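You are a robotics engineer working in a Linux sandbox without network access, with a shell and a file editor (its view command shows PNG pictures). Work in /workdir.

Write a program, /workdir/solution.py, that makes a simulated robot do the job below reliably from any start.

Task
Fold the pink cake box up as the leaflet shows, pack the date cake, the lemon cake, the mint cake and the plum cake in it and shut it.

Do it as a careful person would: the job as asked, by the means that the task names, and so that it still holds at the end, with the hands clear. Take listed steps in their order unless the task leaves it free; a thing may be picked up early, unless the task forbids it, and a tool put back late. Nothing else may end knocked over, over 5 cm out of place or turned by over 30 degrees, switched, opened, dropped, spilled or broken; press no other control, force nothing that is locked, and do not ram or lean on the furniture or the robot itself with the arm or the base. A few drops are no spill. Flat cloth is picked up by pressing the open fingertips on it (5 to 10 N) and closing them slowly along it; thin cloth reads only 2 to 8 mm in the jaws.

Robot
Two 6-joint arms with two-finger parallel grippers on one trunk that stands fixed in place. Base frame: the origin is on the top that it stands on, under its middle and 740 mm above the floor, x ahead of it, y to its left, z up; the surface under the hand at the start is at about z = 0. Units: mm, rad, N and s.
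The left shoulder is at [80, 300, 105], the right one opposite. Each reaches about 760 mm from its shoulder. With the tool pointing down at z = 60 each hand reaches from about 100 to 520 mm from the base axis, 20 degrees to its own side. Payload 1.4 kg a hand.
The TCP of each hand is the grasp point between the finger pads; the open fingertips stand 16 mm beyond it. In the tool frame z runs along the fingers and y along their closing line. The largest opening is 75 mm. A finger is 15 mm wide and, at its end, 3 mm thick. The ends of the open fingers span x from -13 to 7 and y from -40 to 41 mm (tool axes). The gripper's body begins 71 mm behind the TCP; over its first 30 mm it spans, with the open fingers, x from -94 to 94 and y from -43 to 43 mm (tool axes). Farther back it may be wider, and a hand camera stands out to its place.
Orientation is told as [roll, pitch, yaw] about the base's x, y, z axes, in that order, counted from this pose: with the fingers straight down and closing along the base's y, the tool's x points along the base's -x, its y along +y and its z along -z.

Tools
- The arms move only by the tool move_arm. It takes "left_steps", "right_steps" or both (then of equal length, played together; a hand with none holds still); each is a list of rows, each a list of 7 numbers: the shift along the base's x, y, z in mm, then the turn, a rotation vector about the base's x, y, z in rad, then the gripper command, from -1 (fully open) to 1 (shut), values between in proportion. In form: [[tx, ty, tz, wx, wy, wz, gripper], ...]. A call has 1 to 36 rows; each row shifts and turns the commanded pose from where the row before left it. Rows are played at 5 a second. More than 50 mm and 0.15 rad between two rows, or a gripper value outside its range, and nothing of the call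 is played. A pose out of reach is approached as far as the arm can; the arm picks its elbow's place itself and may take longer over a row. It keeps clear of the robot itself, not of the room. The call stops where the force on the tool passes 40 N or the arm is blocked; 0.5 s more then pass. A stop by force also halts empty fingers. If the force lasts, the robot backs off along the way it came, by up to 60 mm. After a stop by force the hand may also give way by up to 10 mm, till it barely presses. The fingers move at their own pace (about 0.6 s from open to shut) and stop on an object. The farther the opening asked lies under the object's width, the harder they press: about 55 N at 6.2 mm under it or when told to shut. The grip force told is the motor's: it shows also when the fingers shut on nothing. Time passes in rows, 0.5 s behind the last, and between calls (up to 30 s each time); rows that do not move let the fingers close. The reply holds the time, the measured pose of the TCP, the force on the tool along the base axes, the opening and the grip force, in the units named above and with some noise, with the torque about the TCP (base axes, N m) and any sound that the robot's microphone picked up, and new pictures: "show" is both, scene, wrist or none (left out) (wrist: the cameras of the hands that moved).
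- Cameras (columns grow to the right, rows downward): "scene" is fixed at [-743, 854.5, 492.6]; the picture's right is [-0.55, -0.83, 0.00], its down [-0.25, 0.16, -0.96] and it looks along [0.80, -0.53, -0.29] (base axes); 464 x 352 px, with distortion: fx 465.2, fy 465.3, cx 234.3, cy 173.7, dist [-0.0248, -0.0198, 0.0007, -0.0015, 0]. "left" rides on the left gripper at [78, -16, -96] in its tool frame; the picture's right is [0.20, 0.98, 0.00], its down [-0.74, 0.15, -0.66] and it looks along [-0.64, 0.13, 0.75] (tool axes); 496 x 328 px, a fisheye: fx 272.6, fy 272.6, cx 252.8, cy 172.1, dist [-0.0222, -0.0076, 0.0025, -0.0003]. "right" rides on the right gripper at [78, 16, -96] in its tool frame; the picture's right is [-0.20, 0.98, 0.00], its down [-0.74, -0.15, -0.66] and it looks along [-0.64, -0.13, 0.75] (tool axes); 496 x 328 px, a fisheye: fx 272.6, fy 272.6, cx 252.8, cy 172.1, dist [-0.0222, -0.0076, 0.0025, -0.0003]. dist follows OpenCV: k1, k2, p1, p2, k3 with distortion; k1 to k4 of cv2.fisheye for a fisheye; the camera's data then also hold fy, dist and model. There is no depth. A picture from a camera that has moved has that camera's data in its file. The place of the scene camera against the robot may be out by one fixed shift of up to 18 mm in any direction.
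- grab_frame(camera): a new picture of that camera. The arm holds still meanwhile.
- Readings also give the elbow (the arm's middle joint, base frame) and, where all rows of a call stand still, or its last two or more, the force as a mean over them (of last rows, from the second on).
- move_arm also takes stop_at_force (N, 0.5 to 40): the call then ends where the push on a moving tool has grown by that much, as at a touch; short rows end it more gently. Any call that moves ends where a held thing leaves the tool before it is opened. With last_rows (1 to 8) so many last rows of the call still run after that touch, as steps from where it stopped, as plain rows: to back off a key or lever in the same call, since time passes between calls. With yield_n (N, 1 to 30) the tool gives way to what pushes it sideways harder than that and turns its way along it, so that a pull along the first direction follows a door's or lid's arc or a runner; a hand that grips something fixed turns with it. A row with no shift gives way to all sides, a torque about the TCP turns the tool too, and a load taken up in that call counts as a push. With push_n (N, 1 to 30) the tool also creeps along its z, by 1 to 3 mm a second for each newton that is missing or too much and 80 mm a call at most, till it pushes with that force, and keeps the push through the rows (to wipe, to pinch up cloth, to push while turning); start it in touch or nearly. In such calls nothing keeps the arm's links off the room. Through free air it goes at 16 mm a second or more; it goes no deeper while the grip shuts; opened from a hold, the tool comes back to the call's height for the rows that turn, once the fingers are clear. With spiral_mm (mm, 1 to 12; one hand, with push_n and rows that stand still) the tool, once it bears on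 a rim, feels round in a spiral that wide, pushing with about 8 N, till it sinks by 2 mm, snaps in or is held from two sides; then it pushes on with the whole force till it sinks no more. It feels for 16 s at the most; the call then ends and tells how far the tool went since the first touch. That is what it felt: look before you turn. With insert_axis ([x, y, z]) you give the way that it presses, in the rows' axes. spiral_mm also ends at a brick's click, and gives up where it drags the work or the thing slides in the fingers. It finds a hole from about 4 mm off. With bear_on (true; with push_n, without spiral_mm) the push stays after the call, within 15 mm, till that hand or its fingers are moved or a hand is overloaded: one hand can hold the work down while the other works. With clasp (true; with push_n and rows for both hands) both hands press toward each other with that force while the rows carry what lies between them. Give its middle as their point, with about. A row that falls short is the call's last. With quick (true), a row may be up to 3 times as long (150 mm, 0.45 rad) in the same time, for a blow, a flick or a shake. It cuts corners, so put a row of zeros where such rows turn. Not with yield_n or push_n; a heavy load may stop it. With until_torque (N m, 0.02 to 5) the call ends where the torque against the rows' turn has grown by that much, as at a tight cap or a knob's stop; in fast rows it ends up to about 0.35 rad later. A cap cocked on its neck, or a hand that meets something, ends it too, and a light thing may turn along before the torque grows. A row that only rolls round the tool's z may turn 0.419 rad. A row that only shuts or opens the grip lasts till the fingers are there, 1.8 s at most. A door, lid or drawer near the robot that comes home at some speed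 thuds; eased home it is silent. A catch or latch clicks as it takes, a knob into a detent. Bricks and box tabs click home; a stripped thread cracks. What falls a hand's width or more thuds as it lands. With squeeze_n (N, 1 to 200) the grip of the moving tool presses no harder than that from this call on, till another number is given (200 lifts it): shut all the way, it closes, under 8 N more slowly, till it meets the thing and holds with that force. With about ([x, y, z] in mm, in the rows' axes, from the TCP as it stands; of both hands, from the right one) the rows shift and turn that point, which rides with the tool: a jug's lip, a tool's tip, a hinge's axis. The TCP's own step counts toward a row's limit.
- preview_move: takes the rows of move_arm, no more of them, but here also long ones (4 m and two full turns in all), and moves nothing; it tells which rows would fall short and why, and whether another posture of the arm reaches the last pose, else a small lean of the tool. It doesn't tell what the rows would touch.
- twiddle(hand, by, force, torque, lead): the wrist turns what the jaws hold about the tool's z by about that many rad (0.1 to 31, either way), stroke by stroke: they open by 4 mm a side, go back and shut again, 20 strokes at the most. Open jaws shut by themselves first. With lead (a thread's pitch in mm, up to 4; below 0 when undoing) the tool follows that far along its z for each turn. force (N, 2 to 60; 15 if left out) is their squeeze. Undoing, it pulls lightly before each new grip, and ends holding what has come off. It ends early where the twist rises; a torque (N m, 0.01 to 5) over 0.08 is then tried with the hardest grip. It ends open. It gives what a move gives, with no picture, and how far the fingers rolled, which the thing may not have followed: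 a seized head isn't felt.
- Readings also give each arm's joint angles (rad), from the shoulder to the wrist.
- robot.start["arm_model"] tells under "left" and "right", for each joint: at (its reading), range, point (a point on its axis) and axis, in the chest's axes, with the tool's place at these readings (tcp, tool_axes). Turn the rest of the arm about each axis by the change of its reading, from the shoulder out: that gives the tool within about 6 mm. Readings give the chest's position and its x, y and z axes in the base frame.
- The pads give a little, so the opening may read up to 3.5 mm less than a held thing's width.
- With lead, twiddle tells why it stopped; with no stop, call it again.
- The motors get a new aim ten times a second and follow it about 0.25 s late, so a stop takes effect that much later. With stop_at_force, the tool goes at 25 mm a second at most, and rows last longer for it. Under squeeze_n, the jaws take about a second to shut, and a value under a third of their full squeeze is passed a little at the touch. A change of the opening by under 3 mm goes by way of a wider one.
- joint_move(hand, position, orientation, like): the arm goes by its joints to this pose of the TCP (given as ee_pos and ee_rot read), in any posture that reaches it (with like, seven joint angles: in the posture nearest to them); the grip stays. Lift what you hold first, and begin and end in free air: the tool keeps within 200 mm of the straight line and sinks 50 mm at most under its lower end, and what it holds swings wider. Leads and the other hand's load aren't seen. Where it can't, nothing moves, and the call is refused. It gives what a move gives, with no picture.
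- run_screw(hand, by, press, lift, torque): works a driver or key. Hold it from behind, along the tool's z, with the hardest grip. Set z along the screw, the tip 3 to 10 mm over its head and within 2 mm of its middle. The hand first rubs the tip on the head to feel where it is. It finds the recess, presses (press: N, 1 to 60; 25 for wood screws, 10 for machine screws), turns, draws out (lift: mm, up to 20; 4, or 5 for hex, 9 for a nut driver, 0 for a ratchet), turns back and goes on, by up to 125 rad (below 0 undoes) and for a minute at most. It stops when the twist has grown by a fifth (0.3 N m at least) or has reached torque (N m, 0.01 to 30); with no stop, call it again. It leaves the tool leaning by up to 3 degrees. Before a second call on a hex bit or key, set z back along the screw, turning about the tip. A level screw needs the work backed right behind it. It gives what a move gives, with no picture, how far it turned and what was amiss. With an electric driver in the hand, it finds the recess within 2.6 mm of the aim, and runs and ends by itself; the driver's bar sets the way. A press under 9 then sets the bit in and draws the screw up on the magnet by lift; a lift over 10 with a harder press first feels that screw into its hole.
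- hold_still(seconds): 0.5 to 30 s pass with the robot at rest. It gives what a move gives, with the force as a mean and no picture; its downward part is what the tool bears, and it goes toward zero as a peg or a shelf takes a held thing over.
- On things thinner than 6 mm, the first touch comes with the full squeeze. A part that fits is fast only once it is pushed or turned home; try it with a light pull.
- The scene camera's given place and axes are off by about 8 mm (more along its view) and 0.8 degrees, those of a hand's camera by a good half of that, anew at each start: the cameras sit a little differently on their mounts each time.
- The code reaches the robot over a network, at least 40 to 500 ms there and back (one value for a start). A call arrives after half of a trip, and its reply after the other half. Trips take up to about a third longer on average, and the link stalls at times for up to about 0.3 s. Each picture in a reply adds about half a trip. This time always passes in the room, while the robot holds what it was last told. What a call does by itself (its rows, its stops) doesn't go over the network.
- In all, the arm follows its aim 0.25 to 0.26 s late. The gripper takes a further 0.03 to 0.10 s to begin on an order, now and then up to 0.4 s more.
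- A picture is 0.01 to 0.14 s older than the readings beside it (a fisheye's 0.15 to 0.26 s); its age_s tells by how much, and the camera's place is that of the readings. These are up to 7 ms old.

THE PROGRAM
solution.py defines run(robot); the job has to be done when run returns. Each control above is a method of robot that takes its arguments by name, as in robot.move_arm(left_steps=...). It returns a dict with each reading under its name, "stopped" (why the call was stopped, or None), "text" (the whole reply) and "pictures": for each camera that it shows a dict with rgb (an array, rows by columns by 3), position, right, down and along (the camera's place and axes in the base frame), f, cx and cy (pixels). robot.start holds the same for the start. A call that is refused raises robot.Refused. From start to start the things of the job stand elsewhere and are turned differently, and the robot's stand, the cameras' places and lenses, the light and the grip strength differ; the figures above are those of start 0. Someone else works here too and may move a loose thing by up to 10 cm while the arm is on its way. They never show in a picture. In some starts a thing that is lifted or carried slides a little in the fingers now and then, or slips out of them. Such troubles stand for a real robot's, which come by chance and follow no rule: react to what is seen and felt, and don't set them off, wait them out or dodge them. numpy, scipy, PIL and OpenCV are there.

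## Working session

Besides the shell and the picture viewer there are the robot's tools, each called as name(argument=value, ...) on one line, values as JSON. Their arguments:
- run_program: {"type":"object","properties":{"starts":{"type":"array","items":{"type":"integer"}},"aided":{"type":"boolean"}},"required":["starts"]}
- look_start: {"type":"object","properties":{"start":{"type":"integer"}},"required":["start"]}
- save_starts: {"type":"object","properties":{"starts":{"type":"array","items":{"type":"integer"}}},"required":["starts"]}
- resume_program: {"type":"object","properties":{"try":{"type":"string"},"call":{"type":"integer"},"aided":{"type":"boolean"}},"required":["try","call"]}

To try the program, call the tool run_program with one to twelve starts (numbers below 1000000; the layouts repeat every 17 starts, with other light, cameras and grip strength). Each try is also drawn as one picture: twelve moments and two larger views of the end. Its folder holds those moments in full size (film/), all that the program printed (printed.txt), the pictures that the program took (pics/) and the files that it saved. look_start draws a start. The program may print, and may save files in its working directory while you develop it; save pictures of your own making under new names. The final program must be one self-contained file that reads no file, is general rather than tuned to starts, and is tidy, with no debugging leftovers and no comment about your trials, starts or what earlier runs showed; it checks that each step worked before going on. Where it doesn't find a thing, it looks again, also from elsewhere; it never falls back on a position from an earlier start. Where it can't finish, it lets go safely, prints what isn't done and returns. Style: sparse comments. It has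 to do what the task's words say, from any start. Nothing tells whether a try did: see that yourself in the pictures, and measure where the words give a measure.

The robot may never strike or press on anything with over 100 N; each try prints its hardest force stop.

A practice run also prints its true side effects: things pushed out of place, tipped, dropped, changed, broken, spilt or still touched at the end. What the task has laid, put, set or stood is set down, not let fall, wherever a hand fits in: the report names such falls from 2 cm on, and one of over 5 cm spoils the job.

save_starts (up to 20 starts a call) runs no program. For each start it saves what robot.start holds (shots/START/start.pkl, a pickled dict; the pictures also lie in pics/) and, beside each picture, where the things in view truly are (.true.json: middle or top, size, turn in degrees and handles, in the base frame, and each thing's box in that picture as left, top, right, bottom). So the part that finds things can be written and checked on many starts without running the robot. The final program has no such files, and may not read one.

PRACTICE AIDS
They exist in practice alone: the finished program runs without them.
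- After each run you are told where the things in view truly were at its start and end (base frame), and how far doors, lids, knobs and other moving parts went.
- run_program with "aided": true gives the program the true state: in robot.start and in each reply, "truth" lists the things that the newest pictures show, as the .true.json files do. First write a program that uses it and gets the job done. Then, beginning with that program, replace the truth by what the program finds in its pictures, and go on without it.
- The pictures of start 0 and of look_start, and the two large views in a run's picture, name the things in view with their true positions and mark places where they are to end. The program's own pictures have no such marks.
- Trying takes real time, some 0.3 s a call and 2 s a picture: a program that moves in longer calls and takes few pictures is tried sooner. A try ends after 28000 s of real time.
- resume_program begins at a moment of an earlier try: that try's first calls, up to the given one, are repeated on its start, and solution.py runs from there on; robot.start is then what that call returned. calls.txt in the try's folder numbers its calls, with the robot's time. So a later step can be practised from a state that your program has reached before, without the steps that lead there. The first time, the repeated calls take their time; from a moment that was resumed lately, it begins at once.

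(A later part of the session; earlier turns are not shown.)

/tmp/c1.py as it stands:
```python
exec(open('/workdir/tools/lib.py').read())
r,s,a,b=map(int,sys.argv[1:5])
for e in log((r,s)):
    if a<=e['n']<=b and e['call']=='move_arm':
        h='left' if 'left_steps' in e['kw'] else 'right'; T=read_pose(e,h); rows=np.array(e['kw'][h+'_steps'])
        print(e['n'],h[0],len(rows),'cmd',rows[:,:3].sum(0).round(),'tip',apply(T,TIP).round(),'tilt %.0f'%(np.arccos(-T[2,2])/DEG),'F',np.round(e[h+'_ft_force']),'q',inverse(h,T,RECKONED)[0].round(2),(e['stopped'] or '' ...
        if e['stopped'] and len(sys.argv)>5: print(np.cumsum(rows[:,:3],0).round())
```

View /workdir/view/a.png

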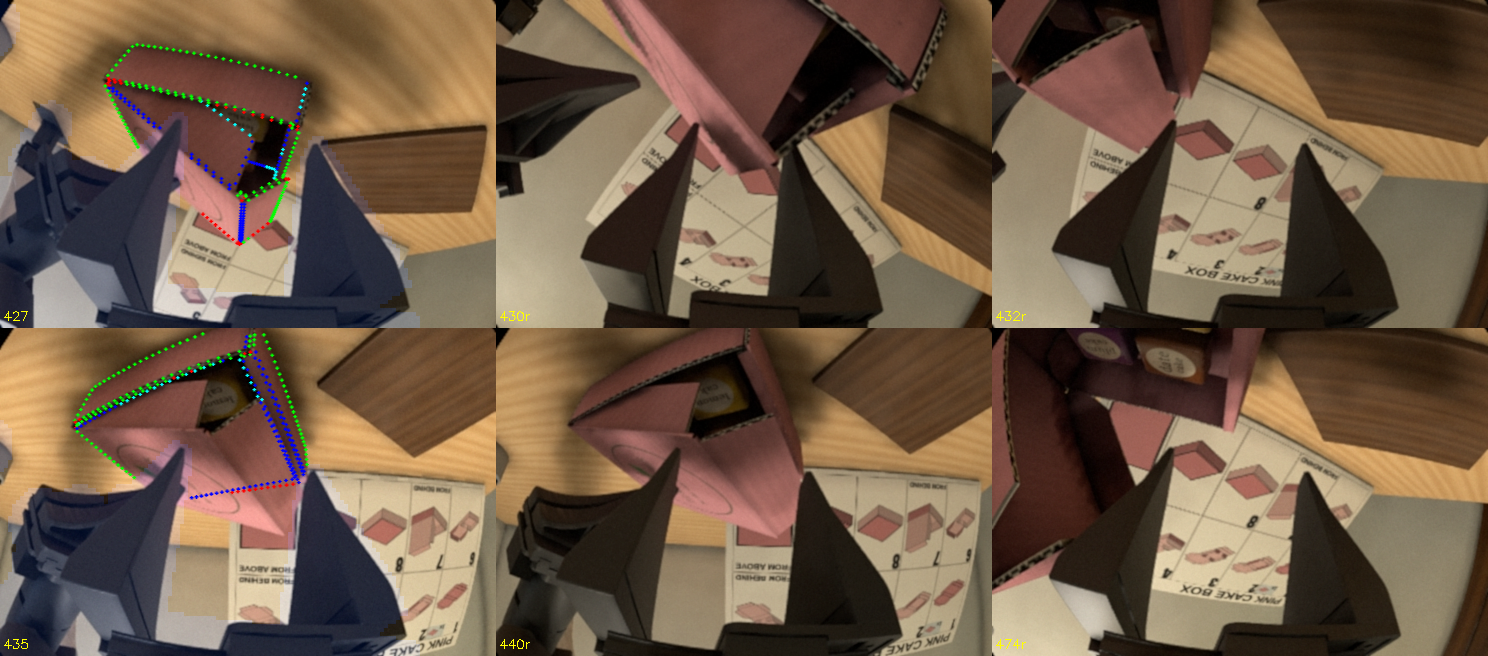

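```bash
cd /workdir; python3 tools/v.py 127 66 560 563 566r 569r 587 599; python3 /tmp/c1.py 127 66 553 570; cat src/box.py
```

```text
553 l 4 cmd [  50. -127.  -53.] tip [555. 110.  98.] tilt 47 F [-4.  1. -1.] q [ 0.18  0.81  0.86  1.07  0.83 -0.82] 
554 l 23 cmd [-70. -13. -45.] tip [486.  86.  78.] tilt 55 F [-4.  3.  5.] q [ 0.19  0.79  1.05  1.14  0.62 -0.72] 
556 l 10 cmd [71. 25. 44.] tip [555. 115.  90.] tilt 47 F [1. 1. 0.] q [ 0.17  0.81  0.88  1.07  0.83 -0.83] 
559 l 4 cmd [-40. -18.  10.] tip [528. 107. 101.] tilt 29 F [ 4. -1.  2.] q [ 0.38  0.58  1.16  0.95  1.35 -0.89] 
561 r 2 cmd [-2. -0. 25.] tip [420.  52.  91.] tilt 53 F [-0.  1. -1.] q [ 0.98  0.37  1.76  0.19  2.07 -0.45] 
564 l 4 cmd [ 30.  13. -11.] tip [547. 113.  97.] tilt 47 F [-4.  0. -1.] q [ 0.17  0.78  0.91  1.08  0.82 -0.83] 
565 l 22 cmd [-65. -25. -41.] tip [479.  86.  58.] tilt 53 F [-5.  0.  0.] q [ 0.2   0.82  1.06  1.16  0.65 -0.73] 
567 r 3 cmd [ -4.  -8. -67.] tip [426.  59.  68.] tilt 53 F [-0. -0.  5.] q [ 0.97  0.42  1.78  0.11  2.04 -0.46] 
568 l 11 cmd [72. 25. 44.] tip [552. 107.  94.] tilt 47 F [ 1. -0. -0.] q [ 0.18  0.82  0.85  1.09  0.82 -0.83] 


CARD = 3.0


def both_ways(half):
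    return half + [(x, -y) for x, y in half[::-1]]


def blank_panels():
    """name: (parent, point on its crease, direction away from the parent, outline), all in the flat blank."""
    panels = {
        'base': (None, (0, 0), (1, 0), both_ways([(-86.5, 81.5), (86.5, 81.5)])),
        'front': ('base', (86.5, 0), (1, 0), both_ways([(86.5, 82.8), (134, 82.8)])),
        'top': ('front', (134, 0), (1, 0), both_ways([(134, 79.5), (141.5, 79.5)])),
        'inner': ('top', (141.5, 0), (1, 0), both_ways([(141.5, 79.5), (185.5, 77)])),
        'back': ('base', (-86.5, 0), (-1, 0), both_ways([(-135, 81.5), (-86.5, 81.5)])),
        'lid': ('back', (-135, 0), (-1, 0), both_ways([(-297, 77.5), (-135, 77.5)])),
        'tuck': ('lid', (-297, 0), (-1, 0), both_ways([(-337, 60), (-297, 71)])),
    }
    for s, mark in (1, '+'), (-1, '-'):
        for name, parent, point, out, outline in (
                ('side', 'base', (0, 81.5), (0, 1), [(-83, 81.5), (-83, 129.5), (83, 129.5), (83, 81.5)]),
                ('fear', 'side' + mark, (83, 106), (1, 0), [(83, 83.5), (83, 128), (125, 128), (141, 118), (141, 83.5)]),
                ('bear', 'side' + mark, (-83, 106), (-1, 0), [(-138, 83.5), (-138, 118), (-122, 128), (-83, 128), (-83, 83.5)]),
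                ('wing', 'lid', (-216, 77.5), (0, 1), [(-289, 77.5), (-274, 116), (-184, 116), (-165, 107), (-150, 96), (-142, 85), (-140.5, 77.5)])):
            panels[name + mark] = (parent, (point[0], s * point[1]), (out[0], s * out[1]), [(x, s * y) for x, y in outline][::s])
    return panels


PANELS = blank_panels()


def panel_frames(angles):
    """Where each panel's points of the flat blank lie in the box's frame; angles in degrees."""
    frames = {None: np.eye(4)}
    for name, (parent, point, out, _) in PANELS.items():
        frames[name] = frames[parent] @ turn_about(vec(*point, CARD / 2), angles.get(name, 0) * DEG * vec(out[1], -out[0], 0))
    return frames


def crease(name, along=0.0):
    """Frame on the table under a crease of the flat blank, y away from the parent panel."""
    _, point, out, _ = PANELS[name]
    R = frame(Z, vec(*out, 0))
    return pose(vec(*point, 0) + along * R[:, 0], R)


def rim_points(angles, step=45):
    frames, points = panel_frames(angles), []
    for name, (*_, outline) in PANELS.items():
        corners = np.array([(x, y, CARD / 2) for x, y in outline])
        for a, b in zip(corners, np.roll(corners, 1, 0)):
            points += list(apply(frames[name], np.linspace(a, b, int(norm(b - a) / step) + 1, endpoint=False)))
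    return np.unique(np.round(np.array(points) / 4), axis=0) * 4


def raised_panels(angles):
    return [name for name, F in panel_frames(angles).items() if F[2, 2] < 0.99 or F[2, 3] > 5]


def carried(name):
    """A panel and all that hang on it."""
    return [name] + [panel for child in PANELS if PANELS[child][0] == name for panel in carried(child)]
```

View /workdir/view/a.png

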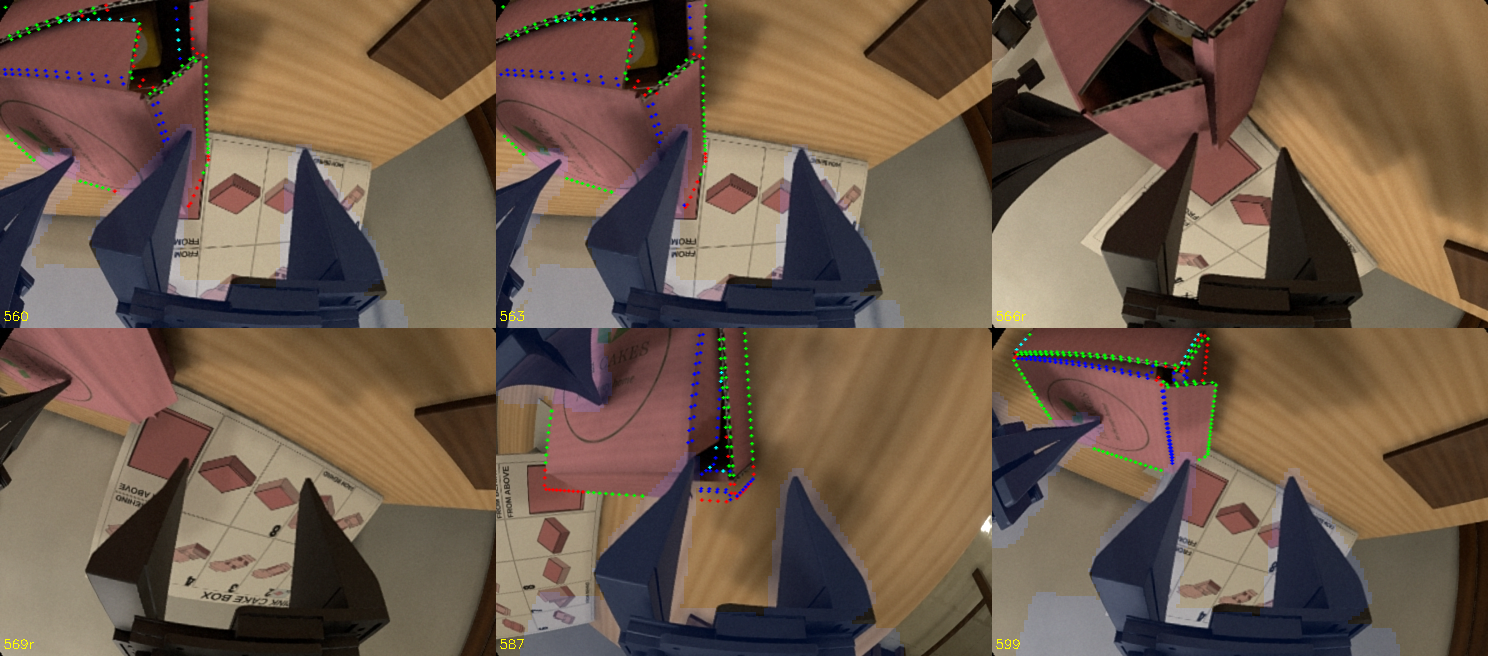

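```bash
cd /workdir; cat src/see.py
```

```text
NAMES = list(PANELS)
CARRIES = np.eye(len(NAMES), dtype=bool)
for _k, _name in enumerate(NAMES[1:], 1):
    CARRIES[:, _k] |= CARRIES[:, NAMES.index(PANELS[_name][0])]
BORDERS = np.array([np.resize(ConvexHull(outline).equations, (8, 3)) for *_, outline in PANELS.values()])
HINGE_POINTS = np.array([(*point, CARD / 2, 1) for _, point, _, _ in PANELS.values()])
HINGE_AXES = np.array([(out[1], -out[0], 0, 0) for _, _, out, _ in PANELS.values()], float)


def outline_samples(step=7):
    """Points along the panels' outlines: panel, place, outward direction and the panel that joins there (-1 at a cut edge)."""
    rows = []
    for k, (*_, outline) in enumerate(PANELS.values()):
        hull = ConvexHull(outline)
        for (a, b), normal in zip(hull.points[hull.simplices], hull.equations[:, :2]):
            n = int(norm(b - a) / step) + 1
            for p in a + (np.arange(n)[:, None] + 0.5) / n * (b - a):
                gaps = (BORDERS @ vec(*p + 0.5 * normal, 1)).max(-1)
                tab = 4 * (p[0] > 185 and 29 < abs(p[1]) < 61)
                rows.append((k, (p[0] + tab, p[1], 0), (*normal, 0), gaps.argmin() if gaps.min() < 0 else -1))
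    return [np.array(column) for column in zip(*rows)]


OWNER, SPOT, OUTWARD, JOINED = outline_samples()


def crossings(frames, eye, points, margin):
    """For each panel, how far (mm) behind each point the line of sight passes through it; nan if it does not."""
    R, origin = frames[:, :3, :3], frames[:, None, :3, 3]
    c, d = (eye - origin) @ R, (points - eye) @ R
    t = (CARD / 2 - c[..., 2]) / (d[..., 2] + 1e-9)
    slant = np.minimum(np.abs((d[..., :2] / (d[..., 2:] + 1e-9)) @ BORDERS[..., :2].transpose(0, 2, 1)), 12)
    gap = (c + t[..., None] * d)[..., :2] @ BORDERS[..., :2].transpose(0, 2, 1) + BORDERS[:, None, :, 2] - margin * slant
    return np.where((gap.max(-1) < margin) & (t > 0), (t - 1) * norm(points - eye), np.nan)


class Edges:
    """The outline points that a camera at pose C can see."""

    def __init__(self, sight, C, B, angles):
        self.frames = B @ np.array(list(panel_frames(angles).values())[1:])
        R, origin, eye, cut = self.frames[OWNER, :3, :3], self.frames[OWNER, :3, 3], C[:3, 3], JOINED < 0
        up, out = R[:, :, 2], dot(R, OUTWARD[:, None])
        inner = (dot(eye - origin, up) > CARD / 2)[:, None]
        p = dot(R, SPOT[:, None]) + origin + inner * CARD * (up - ~cut[:, None] * out / 2)
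        across = (1 - 2 * inner) * CARD * up
        uv, ahead, beyond, under = sight.view.project(np.array([p, p + np.cross(up, out), p + out, p + across]), C)
        normal, bare = (ahead - uv)[:, ::-1] * (1, -1), cut & (dot(eye - p, out) > 0) & (p[:, 2] > 7)
        normal *= (np.sign(dot(normal, np.where(bare[:, None], under, beyond) - uv)) / (norm(normal) + 1e-9))[:, None]
        broad, strip = dot(normal, beyond - uv) > 0.12, bare & (dot(normal, under - uv) > 1.8)
        fold = dot(up, self.frames[JOINED, :3, 2]) < 0.8
        keep = np.flatnonzero(sight.shows(uv, norm(p - eye)) & (broad | strip) & (cut | fold))
        other = np.arange(len(NAMES))[:, None] != OWNER
        keep = keep[~((crossings(self.frames, eye, (p - 2.5 * out * ~strip[:, None])[keep], 1.2) < -0.5) & other[:, keep]).any(0)]
        past = p + np.where(strip[:, None], 1.7 * across, 3.5 * out)
        backed = ((crossings(self.frames, eye, past[keep], 0.8) > -9) & other[:, keep]).any(0)
        near, far = backed | broad[keep], keep[backed & strip[keep]]
        self.sure = np.r_[(~backed | strip[keep])[near], strip[far]]
        near = keep[near]
        self.owner, self.weight = OWNER[np.r_[near, far]], np.minimum(norm(ahead - uv), 1)[np.r_[near, far]]
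        self.p, self.uv, self.normal = np.r_[p[near], (p + across)[far]], np.r_[uv[near], under[far]], np.r_[normal[near], -normal[far]]


# A finger's outline in the tool's frame, y counted from its pad: the edges that the camera sees, then its root and rail
FINGER = np.array([(5.8, 0, 16), (6.6, 2.6, 16), (6.6, 7.4, -11.3), (6.8, 22.2, -47), (-59.7, 2.9, -45), (-4, -0.7, 16), (7, 24, -59), (-70, 24, -60), (-70, 2, -60)])
RAIL = np.array([(-27, y, -63) for y in range(-90, 91, 30)] + [(-27, y, -110) for y in range(90, -91, -30)], float)


def finger_outlines(opening):
    return [(FINGER + Y * opening / 2) * (1, f, 1) for f in (1, -1)]


def camera_seat(views, mount):
    """Where a hand's camera truly sits, told by its open fingers."""
    grey = cv2.GaussianBlur(np.mean([view.rgb.mean(-1) for view in views], 0).astype(np.float32), (0, 0), 0.8)
    lines = [(F[k], F[k + 1], f, n) for F, f in zip(finger_outlines(WIDE), (1, -1)) for k, n in ((0, 3), (1, 9), (2, 8), (4, 8))]
    p = np.vstack([np.linspace(a, b, n + 2)[1:-1] for a, b, _, n in lines])
    along = np.vstack([np.tile(f * unit(b - a), (n, 1)) for a, b, f, n in lines])
    normal = (views[0].project(p + along, mount) - views[0].project(p, mount))[:, ::-1] * (1, -1)

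    def contrast(x, width):
        uv = views[0].project(p + x[:, None, :3] + np.cross(x[:, None, 3:], p), mount)
        outer, inner = (sample(grey, uv + s * (1.5 + 5 * width) * normal / norm(normal)[:, None]) for s in (1, -1))
        return np.tanh((outer - inner) / grey.mean() * 1.5).mean(-1) - 15 * dot(x[:, 3:], x[:, 3:])

    x = climb(contrast, np.zeros(6), (5, 4, 7, 0.006, 0.006, 0.006), 10, 2000, 30)[0]
    return inv(pose(x[:3], rot(x[3:]))) @ mount


class Sight:
    """A hand camera's picture made ready for finding things: its pinkness, and how far it sees past the robot."""

    def __init__(self, view, side, q, seat, opening, balls):
        self.view, self.side, self.q, self.seat = view, side, q, seat
        self.rgb = cv2.GaussianBlur(view.rgb.astype(np.float32), (0, 0), 1.0)
        self.pink = np.log(self.rgb + 6) @ np.float32([1, -1.6, 0.6])
        rays = view.rays(np.stack(np.meshgrid(np.arange(2, view.w + 2, 4), np.arange(2, view.h + 2, 4)), -1))
        ahead = rays @ balls[:, :3].T
        hit = (ahead > 0) & (dot(balls[:, :3], balls[:, :3]) - ahead ** 2 < (balls[:, 3] + 3) ** 2)
        self.range = np.where(hit, ahead - balls[:, 3], 1e4).min(-1).astype(np.float32)
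        for points in *finger_outlines(opening), RAIL:
            hull = cv2.convexHull(np.round(view.project(points, seat) / 4 - 0.5).astype(np.int32))
            cv2.polylines(cv2.fillConvexPoly(self.range, hull, 0), [hull], True, 0, 2)

    def shows(self, uv, distance):
        u, v = np.moveaxis(np.clip(uv, 0, (self.view.w - 1, self.view.h - 1)).astype(int) // 4, -1, 0)
        return self.view.inside(uv, 4) & (self.range[v, u] > distance)

    def offsets(self, edges, reach):
        """How far along its normal each outline point finds its edge, and how plain (0 to 1) that is."""
        steps = np.arange(-reach - 3, reach + 4.0)
        line = edges.uv[:, None] + steps[:, None] * edges.normal[:, None]
        aside = edges.normal[:, None, ::-1] * (1.5, -1.5)
        level = sum(sample(self.pink, line + s * aside) for s in (-1, 0, 1)) / 3
        drop = (level[:, :-4] + level[:, 1:-3] - level[:, 3:-1] - level[:, 4:]) / 2
        drop = np.where(edges.sure[:, None], drop, np.abs(drop))
        peak = (drop[:, 1:-1] >= np.maximum(drop[:, :-2], drop[:, 2:])) & self.shows(line[:, 3:-3], 1)
        plain = peak * np.clip((drop[:, 1:-1] - 0.04) / 0.08, 0, 1)
        i, k = np.arange(len(line)), ((plain + peak * drop[:, 1:-1]) / (1 + (steps[3:-3] / reach) ** 2)).argmax(1)
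        a, b, c = drop[i, k], drop[i, k + 1], drop[i, k + 2]
        return steps[k + 3] + np.clip(0.5 * (c - a) / np.maximum(2 * b - a - c, 1e-4), -1, 1), plain[i, k]


CREASES = slice(3, 2 + len(NAMES))
JOINTS = {side: slice(CREASES.stop + 12 * i, CREASES.stop + 12 * (i + 1)) for i, side in enumerate(SIGN)}
FOUND = 0.62
JOINT_OFFSET, JOINT_PLAY = vec(0.6, 1.1, 1.1, 2.5, 1.6, 2.0), vec(0.2, 0.12, 0.15, 0.25, 0.25, 0.3)


class Belief:
    """A Kalman filter over the box's place, its creases' angles and each arm's lasting and passing joint offsets (mm, degrees)."""

    def __init__(self, starts):
        self.x, self.starts = np.zeros(JOINTS['right'].stop), starts
        self.levers = {side: (jacobian(side, q)[:, :3].T * DEG, sag(side, q) / DEG) for side, q in starts.items()}
        self.P = np.diag(np.r_[40, 40, 10, np.full(len(NAMES) - 1, 0.3), np.tile(np.r_[JOINT_OFFSET, JOINT_PLAY], 2)] ** 2)
        self.postures, self.fixed, self.suspects = dict.fromkeys(SIGN, np.zeros(6)), set(NAMES), []

    @staticmethod
    def box(x):
        return flat(x[0], x[1], x[2] * DEG), dict(zip(NAMES, np.r_[0, x[CREASES]]))

    def offsets(self, side, x=None):
        return (self.x if x is None else x)[JOINTS[side]].reshape(2, 6).sum(0) * DEG

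    def camera(self, sight):
        return forward(sight.side, sight.q + self.offsets(sight.side))[0] @ sight.seat

    def feet(self, x):
        """The readings are true in the start posture, so an arm's errors there show as a shift of its foot."""
        return {side: RECKONED[side] - lever @ (x[JOINTS[side]][:6] + bend) for side, (lever, bend) in self.levers.items()}

    def doubt(self, name):
        return np.sqrt(np.diag(self.P)[2 + NAMES.index(name)])

    def expect(self, name, angle, doubt):
        (self.fixed.add if doubt < 1 else self.fixed.discard)(name)
        k = 2 + NAMES.index(name)
        self.P[k] = self.P[:, k] = 0
        self.x[k], self.P[k, k] = angle, doubt ** 2

    def stir(self, shift, B=None, creases=0.0):
        self.P[:3, :3] += np.diag(vec(shift, shift, shift / 3) ** 2)
        self.P[CREASES, CREASES] += np.diag([(creases * (name not in self.fixed)) ** 2 for name in NAMES[1:]])
        if B is not None:
            self.x[:3] = B[0, 3], B[1, 3], heading(B) / DEG

    def suspect(self, B=None, **angles):
        """Notes another state that the next pictures are to be tried against."""
        B, angles = self.box(self.x)[0] if B is None else B, dict(self.box(self.x)[1], **angles)
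        self.suspects.append([B[0, 3], B[1, 3], self.x[2] + wrap(heading(B) - self.x[2] * DEG) / DEG, *(angles[name] for name in NAMES[1:])])

    def moved(self, side, q):
        play = np.arange(len(self.x))[JOINTS[side]][6:]
        fade = np.ones(len(self.x))
        fade[play] = 0.7 * np.exp(-norm(q - self.postures[side]))
        self.x, self.P, self.postures[side] = self.x * fade, self.P * fade * fade[:, None], q
        self.P[play, play] += (1 - fade[play] ** 2) * JOINT_PLAY ** 2

    def slopes(self, sight, x):
        """The edges in view, and how they move across the picture with each part of the state."""
        T, points, axes = forward(sight.side, sight.q + self.offsets(sight.side, x), self.feet(x))
        edges = Edges(sight, T @ sight.seat, *self.box(x))
        slope = dot(sight.view.project(edges.p + 0.1 * np.eye(3)[:, None], T @ sight.seat) - edges.uv, edges.normal).T / 0.1
        points = np.vstack([dot(edges.frames, HINGE_POINTS[:, None])[:, :3], points])
        axes = np.vstack([Z, dot(edges.frames, HINGE_AXES[:, None])[1:, :3], -axes])
        swing = (np.cross(edges.p, slope) @ axes.T + slope @ np.cross(points, axes).T) * DEG
        J = np.zeros((len(slope), len(x)))
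        J[:, :CREASES.stop] = np.hstack([slope[:, :2], swing[:, :-6] * CARRIES.T[edges.owner]])
        J[:, JOINTS[sight.side]] = np.hstack([swing[:, -6:] + slope @ self.levers[sight.side][0], swing[:, -6:]])
        return edges, J

    def haze(self, sight, names, P=None):
        """The doubt about the hand's place over the box and about the named creases; under 1 is good enough."""
        P = self.P if P is None else P
        tip, J = apply(forward(sight.side, sight.q)[0], TIP), np.zeros((3, len(self.x)))
        J[:, :3] = -np.column_stack([X, Y, np.cross(Z, tip - self.x[:3]) * DEG])
        lever = jacobian(sight.side, sight.q, tip)[:, :3].T * DEG
        J[:, JOINTS[sight.side]] = np.hstack([lever - self.levers[sight.side][0], lever])
        return np.sqrt(max([np.trace(J @ P @ J.T) / 16] + [np.diag(P)[2 + NAMES.index(name)] / 16 for name in names]))

    def promise(self, sight, names):
        edges, J = self.slopes(sight, self.x)
        return self.haze(sight, names, np.linalg.inv(np.linalg.inv(self.P) + J.T @ (J * 0.2 * (edges.weight * edges.sure)[:, None])))

    def refine(self, sight, x, firmness, reaches):
        """Gauss-Newton from x: the state, its information, its score and the share of the sure outline that was found."""
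        for reach in reaches:
            edges, J = self.slopes(sight, x)
            if len(J) < 4 or x[CREASES].max() > 140:
                return x, firmness, -99.0, 0.0
            miss, plain = sight.offsets(edges, reach)
            step = np.zeros(len(x))
            for scale in reach, reach / 2, reach / 3:
                w = plain * edges.weight * np.where(edges.sure, 0.5, 0.12) / (1 + ((miss - J @ step) / max(scale, 1.5)) ** 2) ** 2
                H = J.T @ (J * w[:, None]) + firmness
                step = np.linalg.solve(H, J.T @ (w * miss) - firmness @ (x - self.x))
            x = x + step
        found = plain * np.exp(-0.5 * (miss / 1.5) ** 2)
        score = np.where(edges.sure, 1.7 * found - 0.7, 0.6 * found - 0.15) @ edges.weight - (x - self.x) @ firmness @ (x - self.x) / 3
        return x, H, score, (found * edges.sure) @ edges.weight / (edges.sure @ edges.weight + 4)

    def update(self, sight):
        """Fits the box to a picture from many starts; returns the share of its outline that was found."""
        self.moved(sight.side, sight.q)
        firmness, doubt, rng = np.linalg.inv(self.P), np.sqrt(np.diag(self.P)), np.random.default_rng(0)
        fits = [self.refine(sight, np.r_[x, self.x[len(x):]], firmness, (20, 10, 5, 3)) for x in [self.x, *self.suspects]]
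        for _ in range(1 + (doubt[CREASES].max() > 5)):
            starts = np.tile(max(fits, key=lambda fit: fit[2])[0], (int(min(4 + doubt[0] ** 2 / 12, 150)), 1))
            starts[:, :3] = self.x[:3] + rng.normal(size=(len(starts), 3)) * (doubt[:3] + (3, 3, 1))
            fits += [self.refine(sight, x, firmness, (30, 20, 10, 5, 3)) for x in starts]
            for k in np.flatnonzero(doubt[CREASES] > 5) + CREASES.start:
                best = max(fits, key=lambda fit: fit[2])[0]
                for angle in np.arange(max(self.x[k] - 3 * doubt[k], min(self.x[k] - 10, 0)), min(self.x[k] + 3 * doubt[k], 130), 9):
                    fits.append(self.refine(sight, np.r_[best[:k], angle, best[k + 1:]], firmness, (10, 5, 3)))
        scores = np.array([fit[2] for fit in fits])
        x, H, _, share = self.refine(sight, fits[scores.argmax()][0], firmness, (3, 3))
        if share >= FOUND:
            rivals = np.average([(fit[0] - x) ** 2 for fit in fits], 0, np.exp((scores - scores.max()) / 1.2))
            self.x, self.P = x, np.linalg.inv(H) + np.diag(rivals * (np.arange(len(x)) < CREASES.stop))
            FOOT.update(self.feet(x))
        return share
```

```bash
cd /workdir; grep -v '^ *$' runs/127_start44/printed.txt | sed -n '/DONE fold_ear bear-/,$p' | head -50 | cut -c1-170; echo; grep -v '^ *$' runs/127_start36/printed.txt | sed -n '/DONE fold_back/,$p' | head -70 | cut -c1-150
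```

```text
DONE fold_ear bear- #220 t612 cpu81 {'fear+': 66, 'fear-': 66, 'side+': 80, 'side-': 80, 'bear+': 95, 'bear-': 92}
   #224 see l 0.52 h1.4 (351,262,20) d(-2,0,0.2)
   #226 see l 0.86 h0.2 (351,262,20) d(-2,-1,-0.2)
  slide (350,260,20) -> (331,243,20)
   #229 see l 0.40 h3.4 (335,242,20) d(-3,3,0.0)
   #231 see l 0.82 h0.2 (335,242,20) d(-1,0,-0.3)
  plan pry 3s (334,242,20) left z[ 0.2  0.1 -1. ] x[ 1.  -0.   0.2] 10 19 hold [-18.   0.]
   #236 see l 0.81 h0.2 (336,242,20) d(-1,1,-0.0)
   #241 see l 0.84 h1.8 (336,243,20) d(0,2,0.2) front 0(-3~2) top -0(-2~7)
   #243 see l 0.78 h0.6 (337,243,20) d(-1,2,-0.2) front 0(-3~1) top -0(+4~2)
   #249 see l 0.84 h1.9 (338,244,20) d(-1,2,0.1) front 0(-3~2) top -0(-0~8)
   #251 see l 0.79 h0.6 (338,244,20) d(-1,1,-0.1) front 0(-3~1) top -0(+5~3)
   #257 see l 0.83 h1.9 (339,244,20) d(-1,2,0.1) front 1(-4~2) top -0(-0~8)
   #259 see l 0.82 h0.6 (339,244,20) d(-1,1,-0.1) front 0(-2~1) top -0(+3~2)
 again fold_front front #259 t719 cpu89 
  plan pry 0s (338,245,20) left z[ 0.2  0.1 -1. ] x[ 1.  -0.   0.2] 10 18 hold [-18.  -0.]
   #263 see l 0.82 h0.2 (340,246,20) d(-0,1,0.2)
   #268 see l 0.84 h1.8 (341,246,20) d(-1,2,0.1) front 1(-4~2) top -0(+0~7)
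   #270 see l 0.86 h0.5 (341,246,20) d(-0,1,0.0) front 0(-2~1) top -0(+3~2)
   #276 see l 0.83 h1.5 (342,247,20) d(-0,2,0.1) front 0(-4~2) top -0(-1~6)
   #278 see l 0.86 h0.5 (342,247,20) d(-1,2,-0.2) front 0(-3~1) top -0(+4~2)
   #284 see l 0.83 h1.8 (343,247,20) d(-1,2,0.0) front 1(-4~2) top -1(+1~7)
   #286 see l 0.85 h0.5 (343,247,20) d(-1,2,-0.2) front 0(-3~1) top -0(+4~2)
 again fold_front front #286 t792 cpu91 
   #290 see l 0.68 h0.3 (343,247,20) d(-1,2,-0.1)
  slide (341,249,20) -> (327,242,22)
   #292 see l 0.42 h3.4 (330,240,23) d(-2,3,-0.7)
   #294 see l 0.90 h0.2 (330,240,23) d(-0,-1,-0.6)
  plan pry 3s (330,239,22) left z[ 0.2  0.1 -1. ] x[ 1.  -0.   0.2] 10 18 hold [-19.   0.]
   #299 see l 0.80 h0.2 (331,241,23) d(-1,1,-0.3)
   #304 see l 0.83 h1.9 (331,241,23) d(0,2,-0.2) front 0(-4~2) top -1(-0~7)
   #306 see l 0.83 h0.5 (332,241,23) d(-0,2,-0.3) front 0(-4~1) top -1(+4~2)
   #312 see l 0.84 h1.8 (332,242,23) d(0,1,-0.3) front 0(-4~2) top -0(+0~7)
   #314 see l 0.84 h0.6 (332,242,23) d(0,1,-0.5) front 0(-4~1) top -0(+4~2)
   #320 see l 0.83 h1.9 (333,242,23) d(-0,2,-0.3) front 0(-4~2) top -0(+0~8)
   #322 see l 0.83 h0.6 (333,242,23) d(1,2,-0.4) front 0(-4~1) top -0(+5~2)
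 again fold_front front #322 t890 cpu97 
  plan pry 0s (333,244,23) left z[ 0.2  0.1 -1. ] x[ 1.  -0.   0.2] 10 17 hold [-18.  -0.]
   #327 see l 0.82 h0.2 (333,243,23) d(-0,1,-0.5)
   #332 see l 0.84 h1.9 (334,243,23) d(0,2,-0.3) front 1(-4~2) top -0(-0~7)
   #334 see l 0.84 h0.6 (335,243,23) d(-1,2,-0.5) front 1(-2~1) top -0(+1~2)
   #340 see l 0.83 h1.9 (336,244,23) d(-1,2,-0.2) front 0(-4~2) top -0(+0~8)
   #342 see l 0.85 h0.5 (336,244,23) d(-1,1,-0.3) front 0(-2~1) top -0(+3~2)
   #348 see l 0.83 h1.7 (337,244,23) d(0,2,-0.2) front 0(-4~2) top -0(-1~7)
   #350 see l 0.80 h0.6 (337,244,23) d(0,2,-0.4) front 0(-4~1) top -0(+5~2)
 again fold_front front #350 t970 cpu101 
  plan pry 2s (336,246,23) left z[ 0.2  0.1 -1. ] x[ 1.  -0.   0.2] 10 17 hold [-18.  -0.]
   #355 see l 0.82 h0.2 (338,245,23) d(-0,1,-0.3)
   #360 see l 0.83 h1.5 (338,246,23) d(1,2,-0.1) front 0(-4~2) top -1(-1~6)
   #362 see l 0.80 h0.6 (339,246,23) d(-1,2,-0.4) front 0(-4~1) top -1(+7~3)

DONE fold_back back #437 t1322 cpu190 {'bear+': 94, 'back': 30, 'bear-': 95, 'wing-': 92, 'lid': 10, 'wing+': 102, 'tuck': 72}
   #440 see l 0.00 h2.0 (225,298,84) d(-4,0,0.3)
   #440 cake lemon (584,121,-40) z7  true [587. 121.   9.] -132.0 
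   #440 cake mint (658,63,-37) z-2  true [654.  61.   9.] -128.0 
   #440 cake plum (719,132,41) z-2  true [714. 129.   9.] -140.0 
   #442 see l 0.57 h1.6 (225,298,84) d(-4,0,0.3)
   #444 see l 0.82 h0.2 (225,298,84) d(-1,-1,0.1)
  slide (225,297,84) -> (265,299,84)
   #447 see l 0.68 h0.3 (266,302,84) d(-0,-1,0.1)
  plan logged 2s (266,302,84) left 0 11 
  carry lemon left (29,-32,0) tilt 30
   #449 see l 0.00 h1.7 (266,302,84) d(-0,-1,0.1)
   #449 cake date (650,188,51) z5  true [646. 188.   9.] -128.0 
   #449 cake lemon (588,121,-41) z8  true [587. 121.   9.] -132.0 
   #449 cake mint (658,59,-37) z5  true [654.  61.   9.] -128.0 
   #449 cake plum (721,127,42) z3  true [714. 129.   9.] -140.0 
   #453 see l 0.61 h1.3 (266,302,84) d(-0,-1,0.1)
   #455 cake lemon (301,327,84) z3 in(29,-32,0) true [299. 335.  70.] -6.0 1
   #457 see l 0.90 h0.3 (266,302,84) d(-2,3,0.3)
   #457 cake date (632,195,52) z8  true [646. 188.   9.] -128.0 
   #457 cake lemon (299,332,82) z4 in(35,-33,-2) true [302. 333.   3.] -7.0 
 again pack 1 #457 t1373 cpu194 
DONE pack 1 #457 t1373 cpu194 {'bear+': 94, 'back': 41, 'bear-': 95, 'wing-': 92, 'lid': 9, 'wing+': 102, 'tuck': 72}
  carry date left (29,32,0) tilt 41
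   #459 see l 0.00 h1.7 (266,302,84) d(-2,3,0.3)
   #459 cake date (649,187,43) z4  true [646. 188.   9.] -128.0 
   #459 cake mint (659,56,-35) z2  true [654.  61.   9.] -128.0 
   #459 cake plum (719,126,43) z3  true [714. 129.   9.] -140.0 
 again pack 2 #459 t1377 cpu194 
  carry date left (29,32,0) tilt 41
   #461 see l 0.00 h2.2 (266,302,84) d(-2,3,0.3)
   #461 cake date (650,189,34) z6  true [646. 188.   9.] -128.0 
   #461 cake mint (661,56,-34) z2  true [654.  61.   9.] -128.0 
   #461 cake plum (717,130,43) z5  true [714. 129.   9.] -140.0 
 again pack 2 #461 t1380 cpu195 
  carry date left (-12,-307,-88) tilt 46
   #463 see l 0.00 h2.6 (266,302,84) d(-2,3,0.3)
   #463 cake date (649,194,43) z5  true [646. 188.   9.] -128.0 
   #463 cake plum (718,131,39) z5  true [714. 129.   9.] -140.0 
 again pack 2 #463 t1385 cpu196 
   #465 see l 0.69 h2.3 (266,302,84) d(-0,6,0.8)
   #465 cake date (646,192,46) z5  true [646. 188.   9.] -128.0 
   #467 see l 0.57 h1.6 (266,302,84) d(-0,6,0.8)
   #469 see l 0.79 h0.2 (266,302,84) d(-1,-0,0.6)
  slide (266,301,85) -> (277,296,84)
   #472 see l 0.75 h0.3 (284,295,84) d(-3,-1,-0.6)
  plan logged 2s (285,292,83) left 0 23 
  carry date left (29,32,0) tilt 41
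   #474 see l 0.00 h1.7 (284,295,84) d(-3,-1,-0.6)
   #474 cake date (651,187,35) z4  true [646. 188.   9.] -128.0 
   #474 cake mint (660,57,-34) z2  true [654.  61.   9.] -128.0 
   #474 cake plum (716,130,41) z5  true [714. 129.   9.] -140.0 
 again pack 2 #474 t1413 cpu198 
   #476 see l 0.00 h2.3 (284,295,84) d(-3,-1,-0.6)
   #476 cake date (645,190,45) z8  true [646. 188.   9.] -128.0 
   #476 cake plum (713,132,41) z4  true [714. 129.   9.] -140.0 
  plan logged 0s (285,292,83) left 0 21 
  carry date left (29,32,0) tilt 41
   #478 see l 0.00 h2.5 (284,295,84) d(-3,-1,-0.6)
   #478 cake date (649,186,34) z5  true [646. 188.   9.] -128.0 
   #478 cake mint (662,51,-34) z1  true [654.  61.   9.] -128.0 
   #478 cake plum (717,126,41) z4  true [714. 129.   9.] -140.0 
 again pack 2 #478 t1423 cpu199 
   #480 see l 0.00 h3.0 (284,295,84) d(-3,-1,-0.6)
   #480 cake date (644,187,46) z9  true [646. 188.   9.] -128.0 
   #480 cake plum (715,131,40) z-3  true [714. 129.   9.] -140.0 
  plan logged 0s (285,292,83) left 0 22 
  carry date left (29,32,0) tilt 41
   #482 see l 0.00 h3.1 (284,295,84) d(-3,-1,-0.6)
   #482 cake date (649,189,33) z6  true [646. 188.   9.] -128.0 
```

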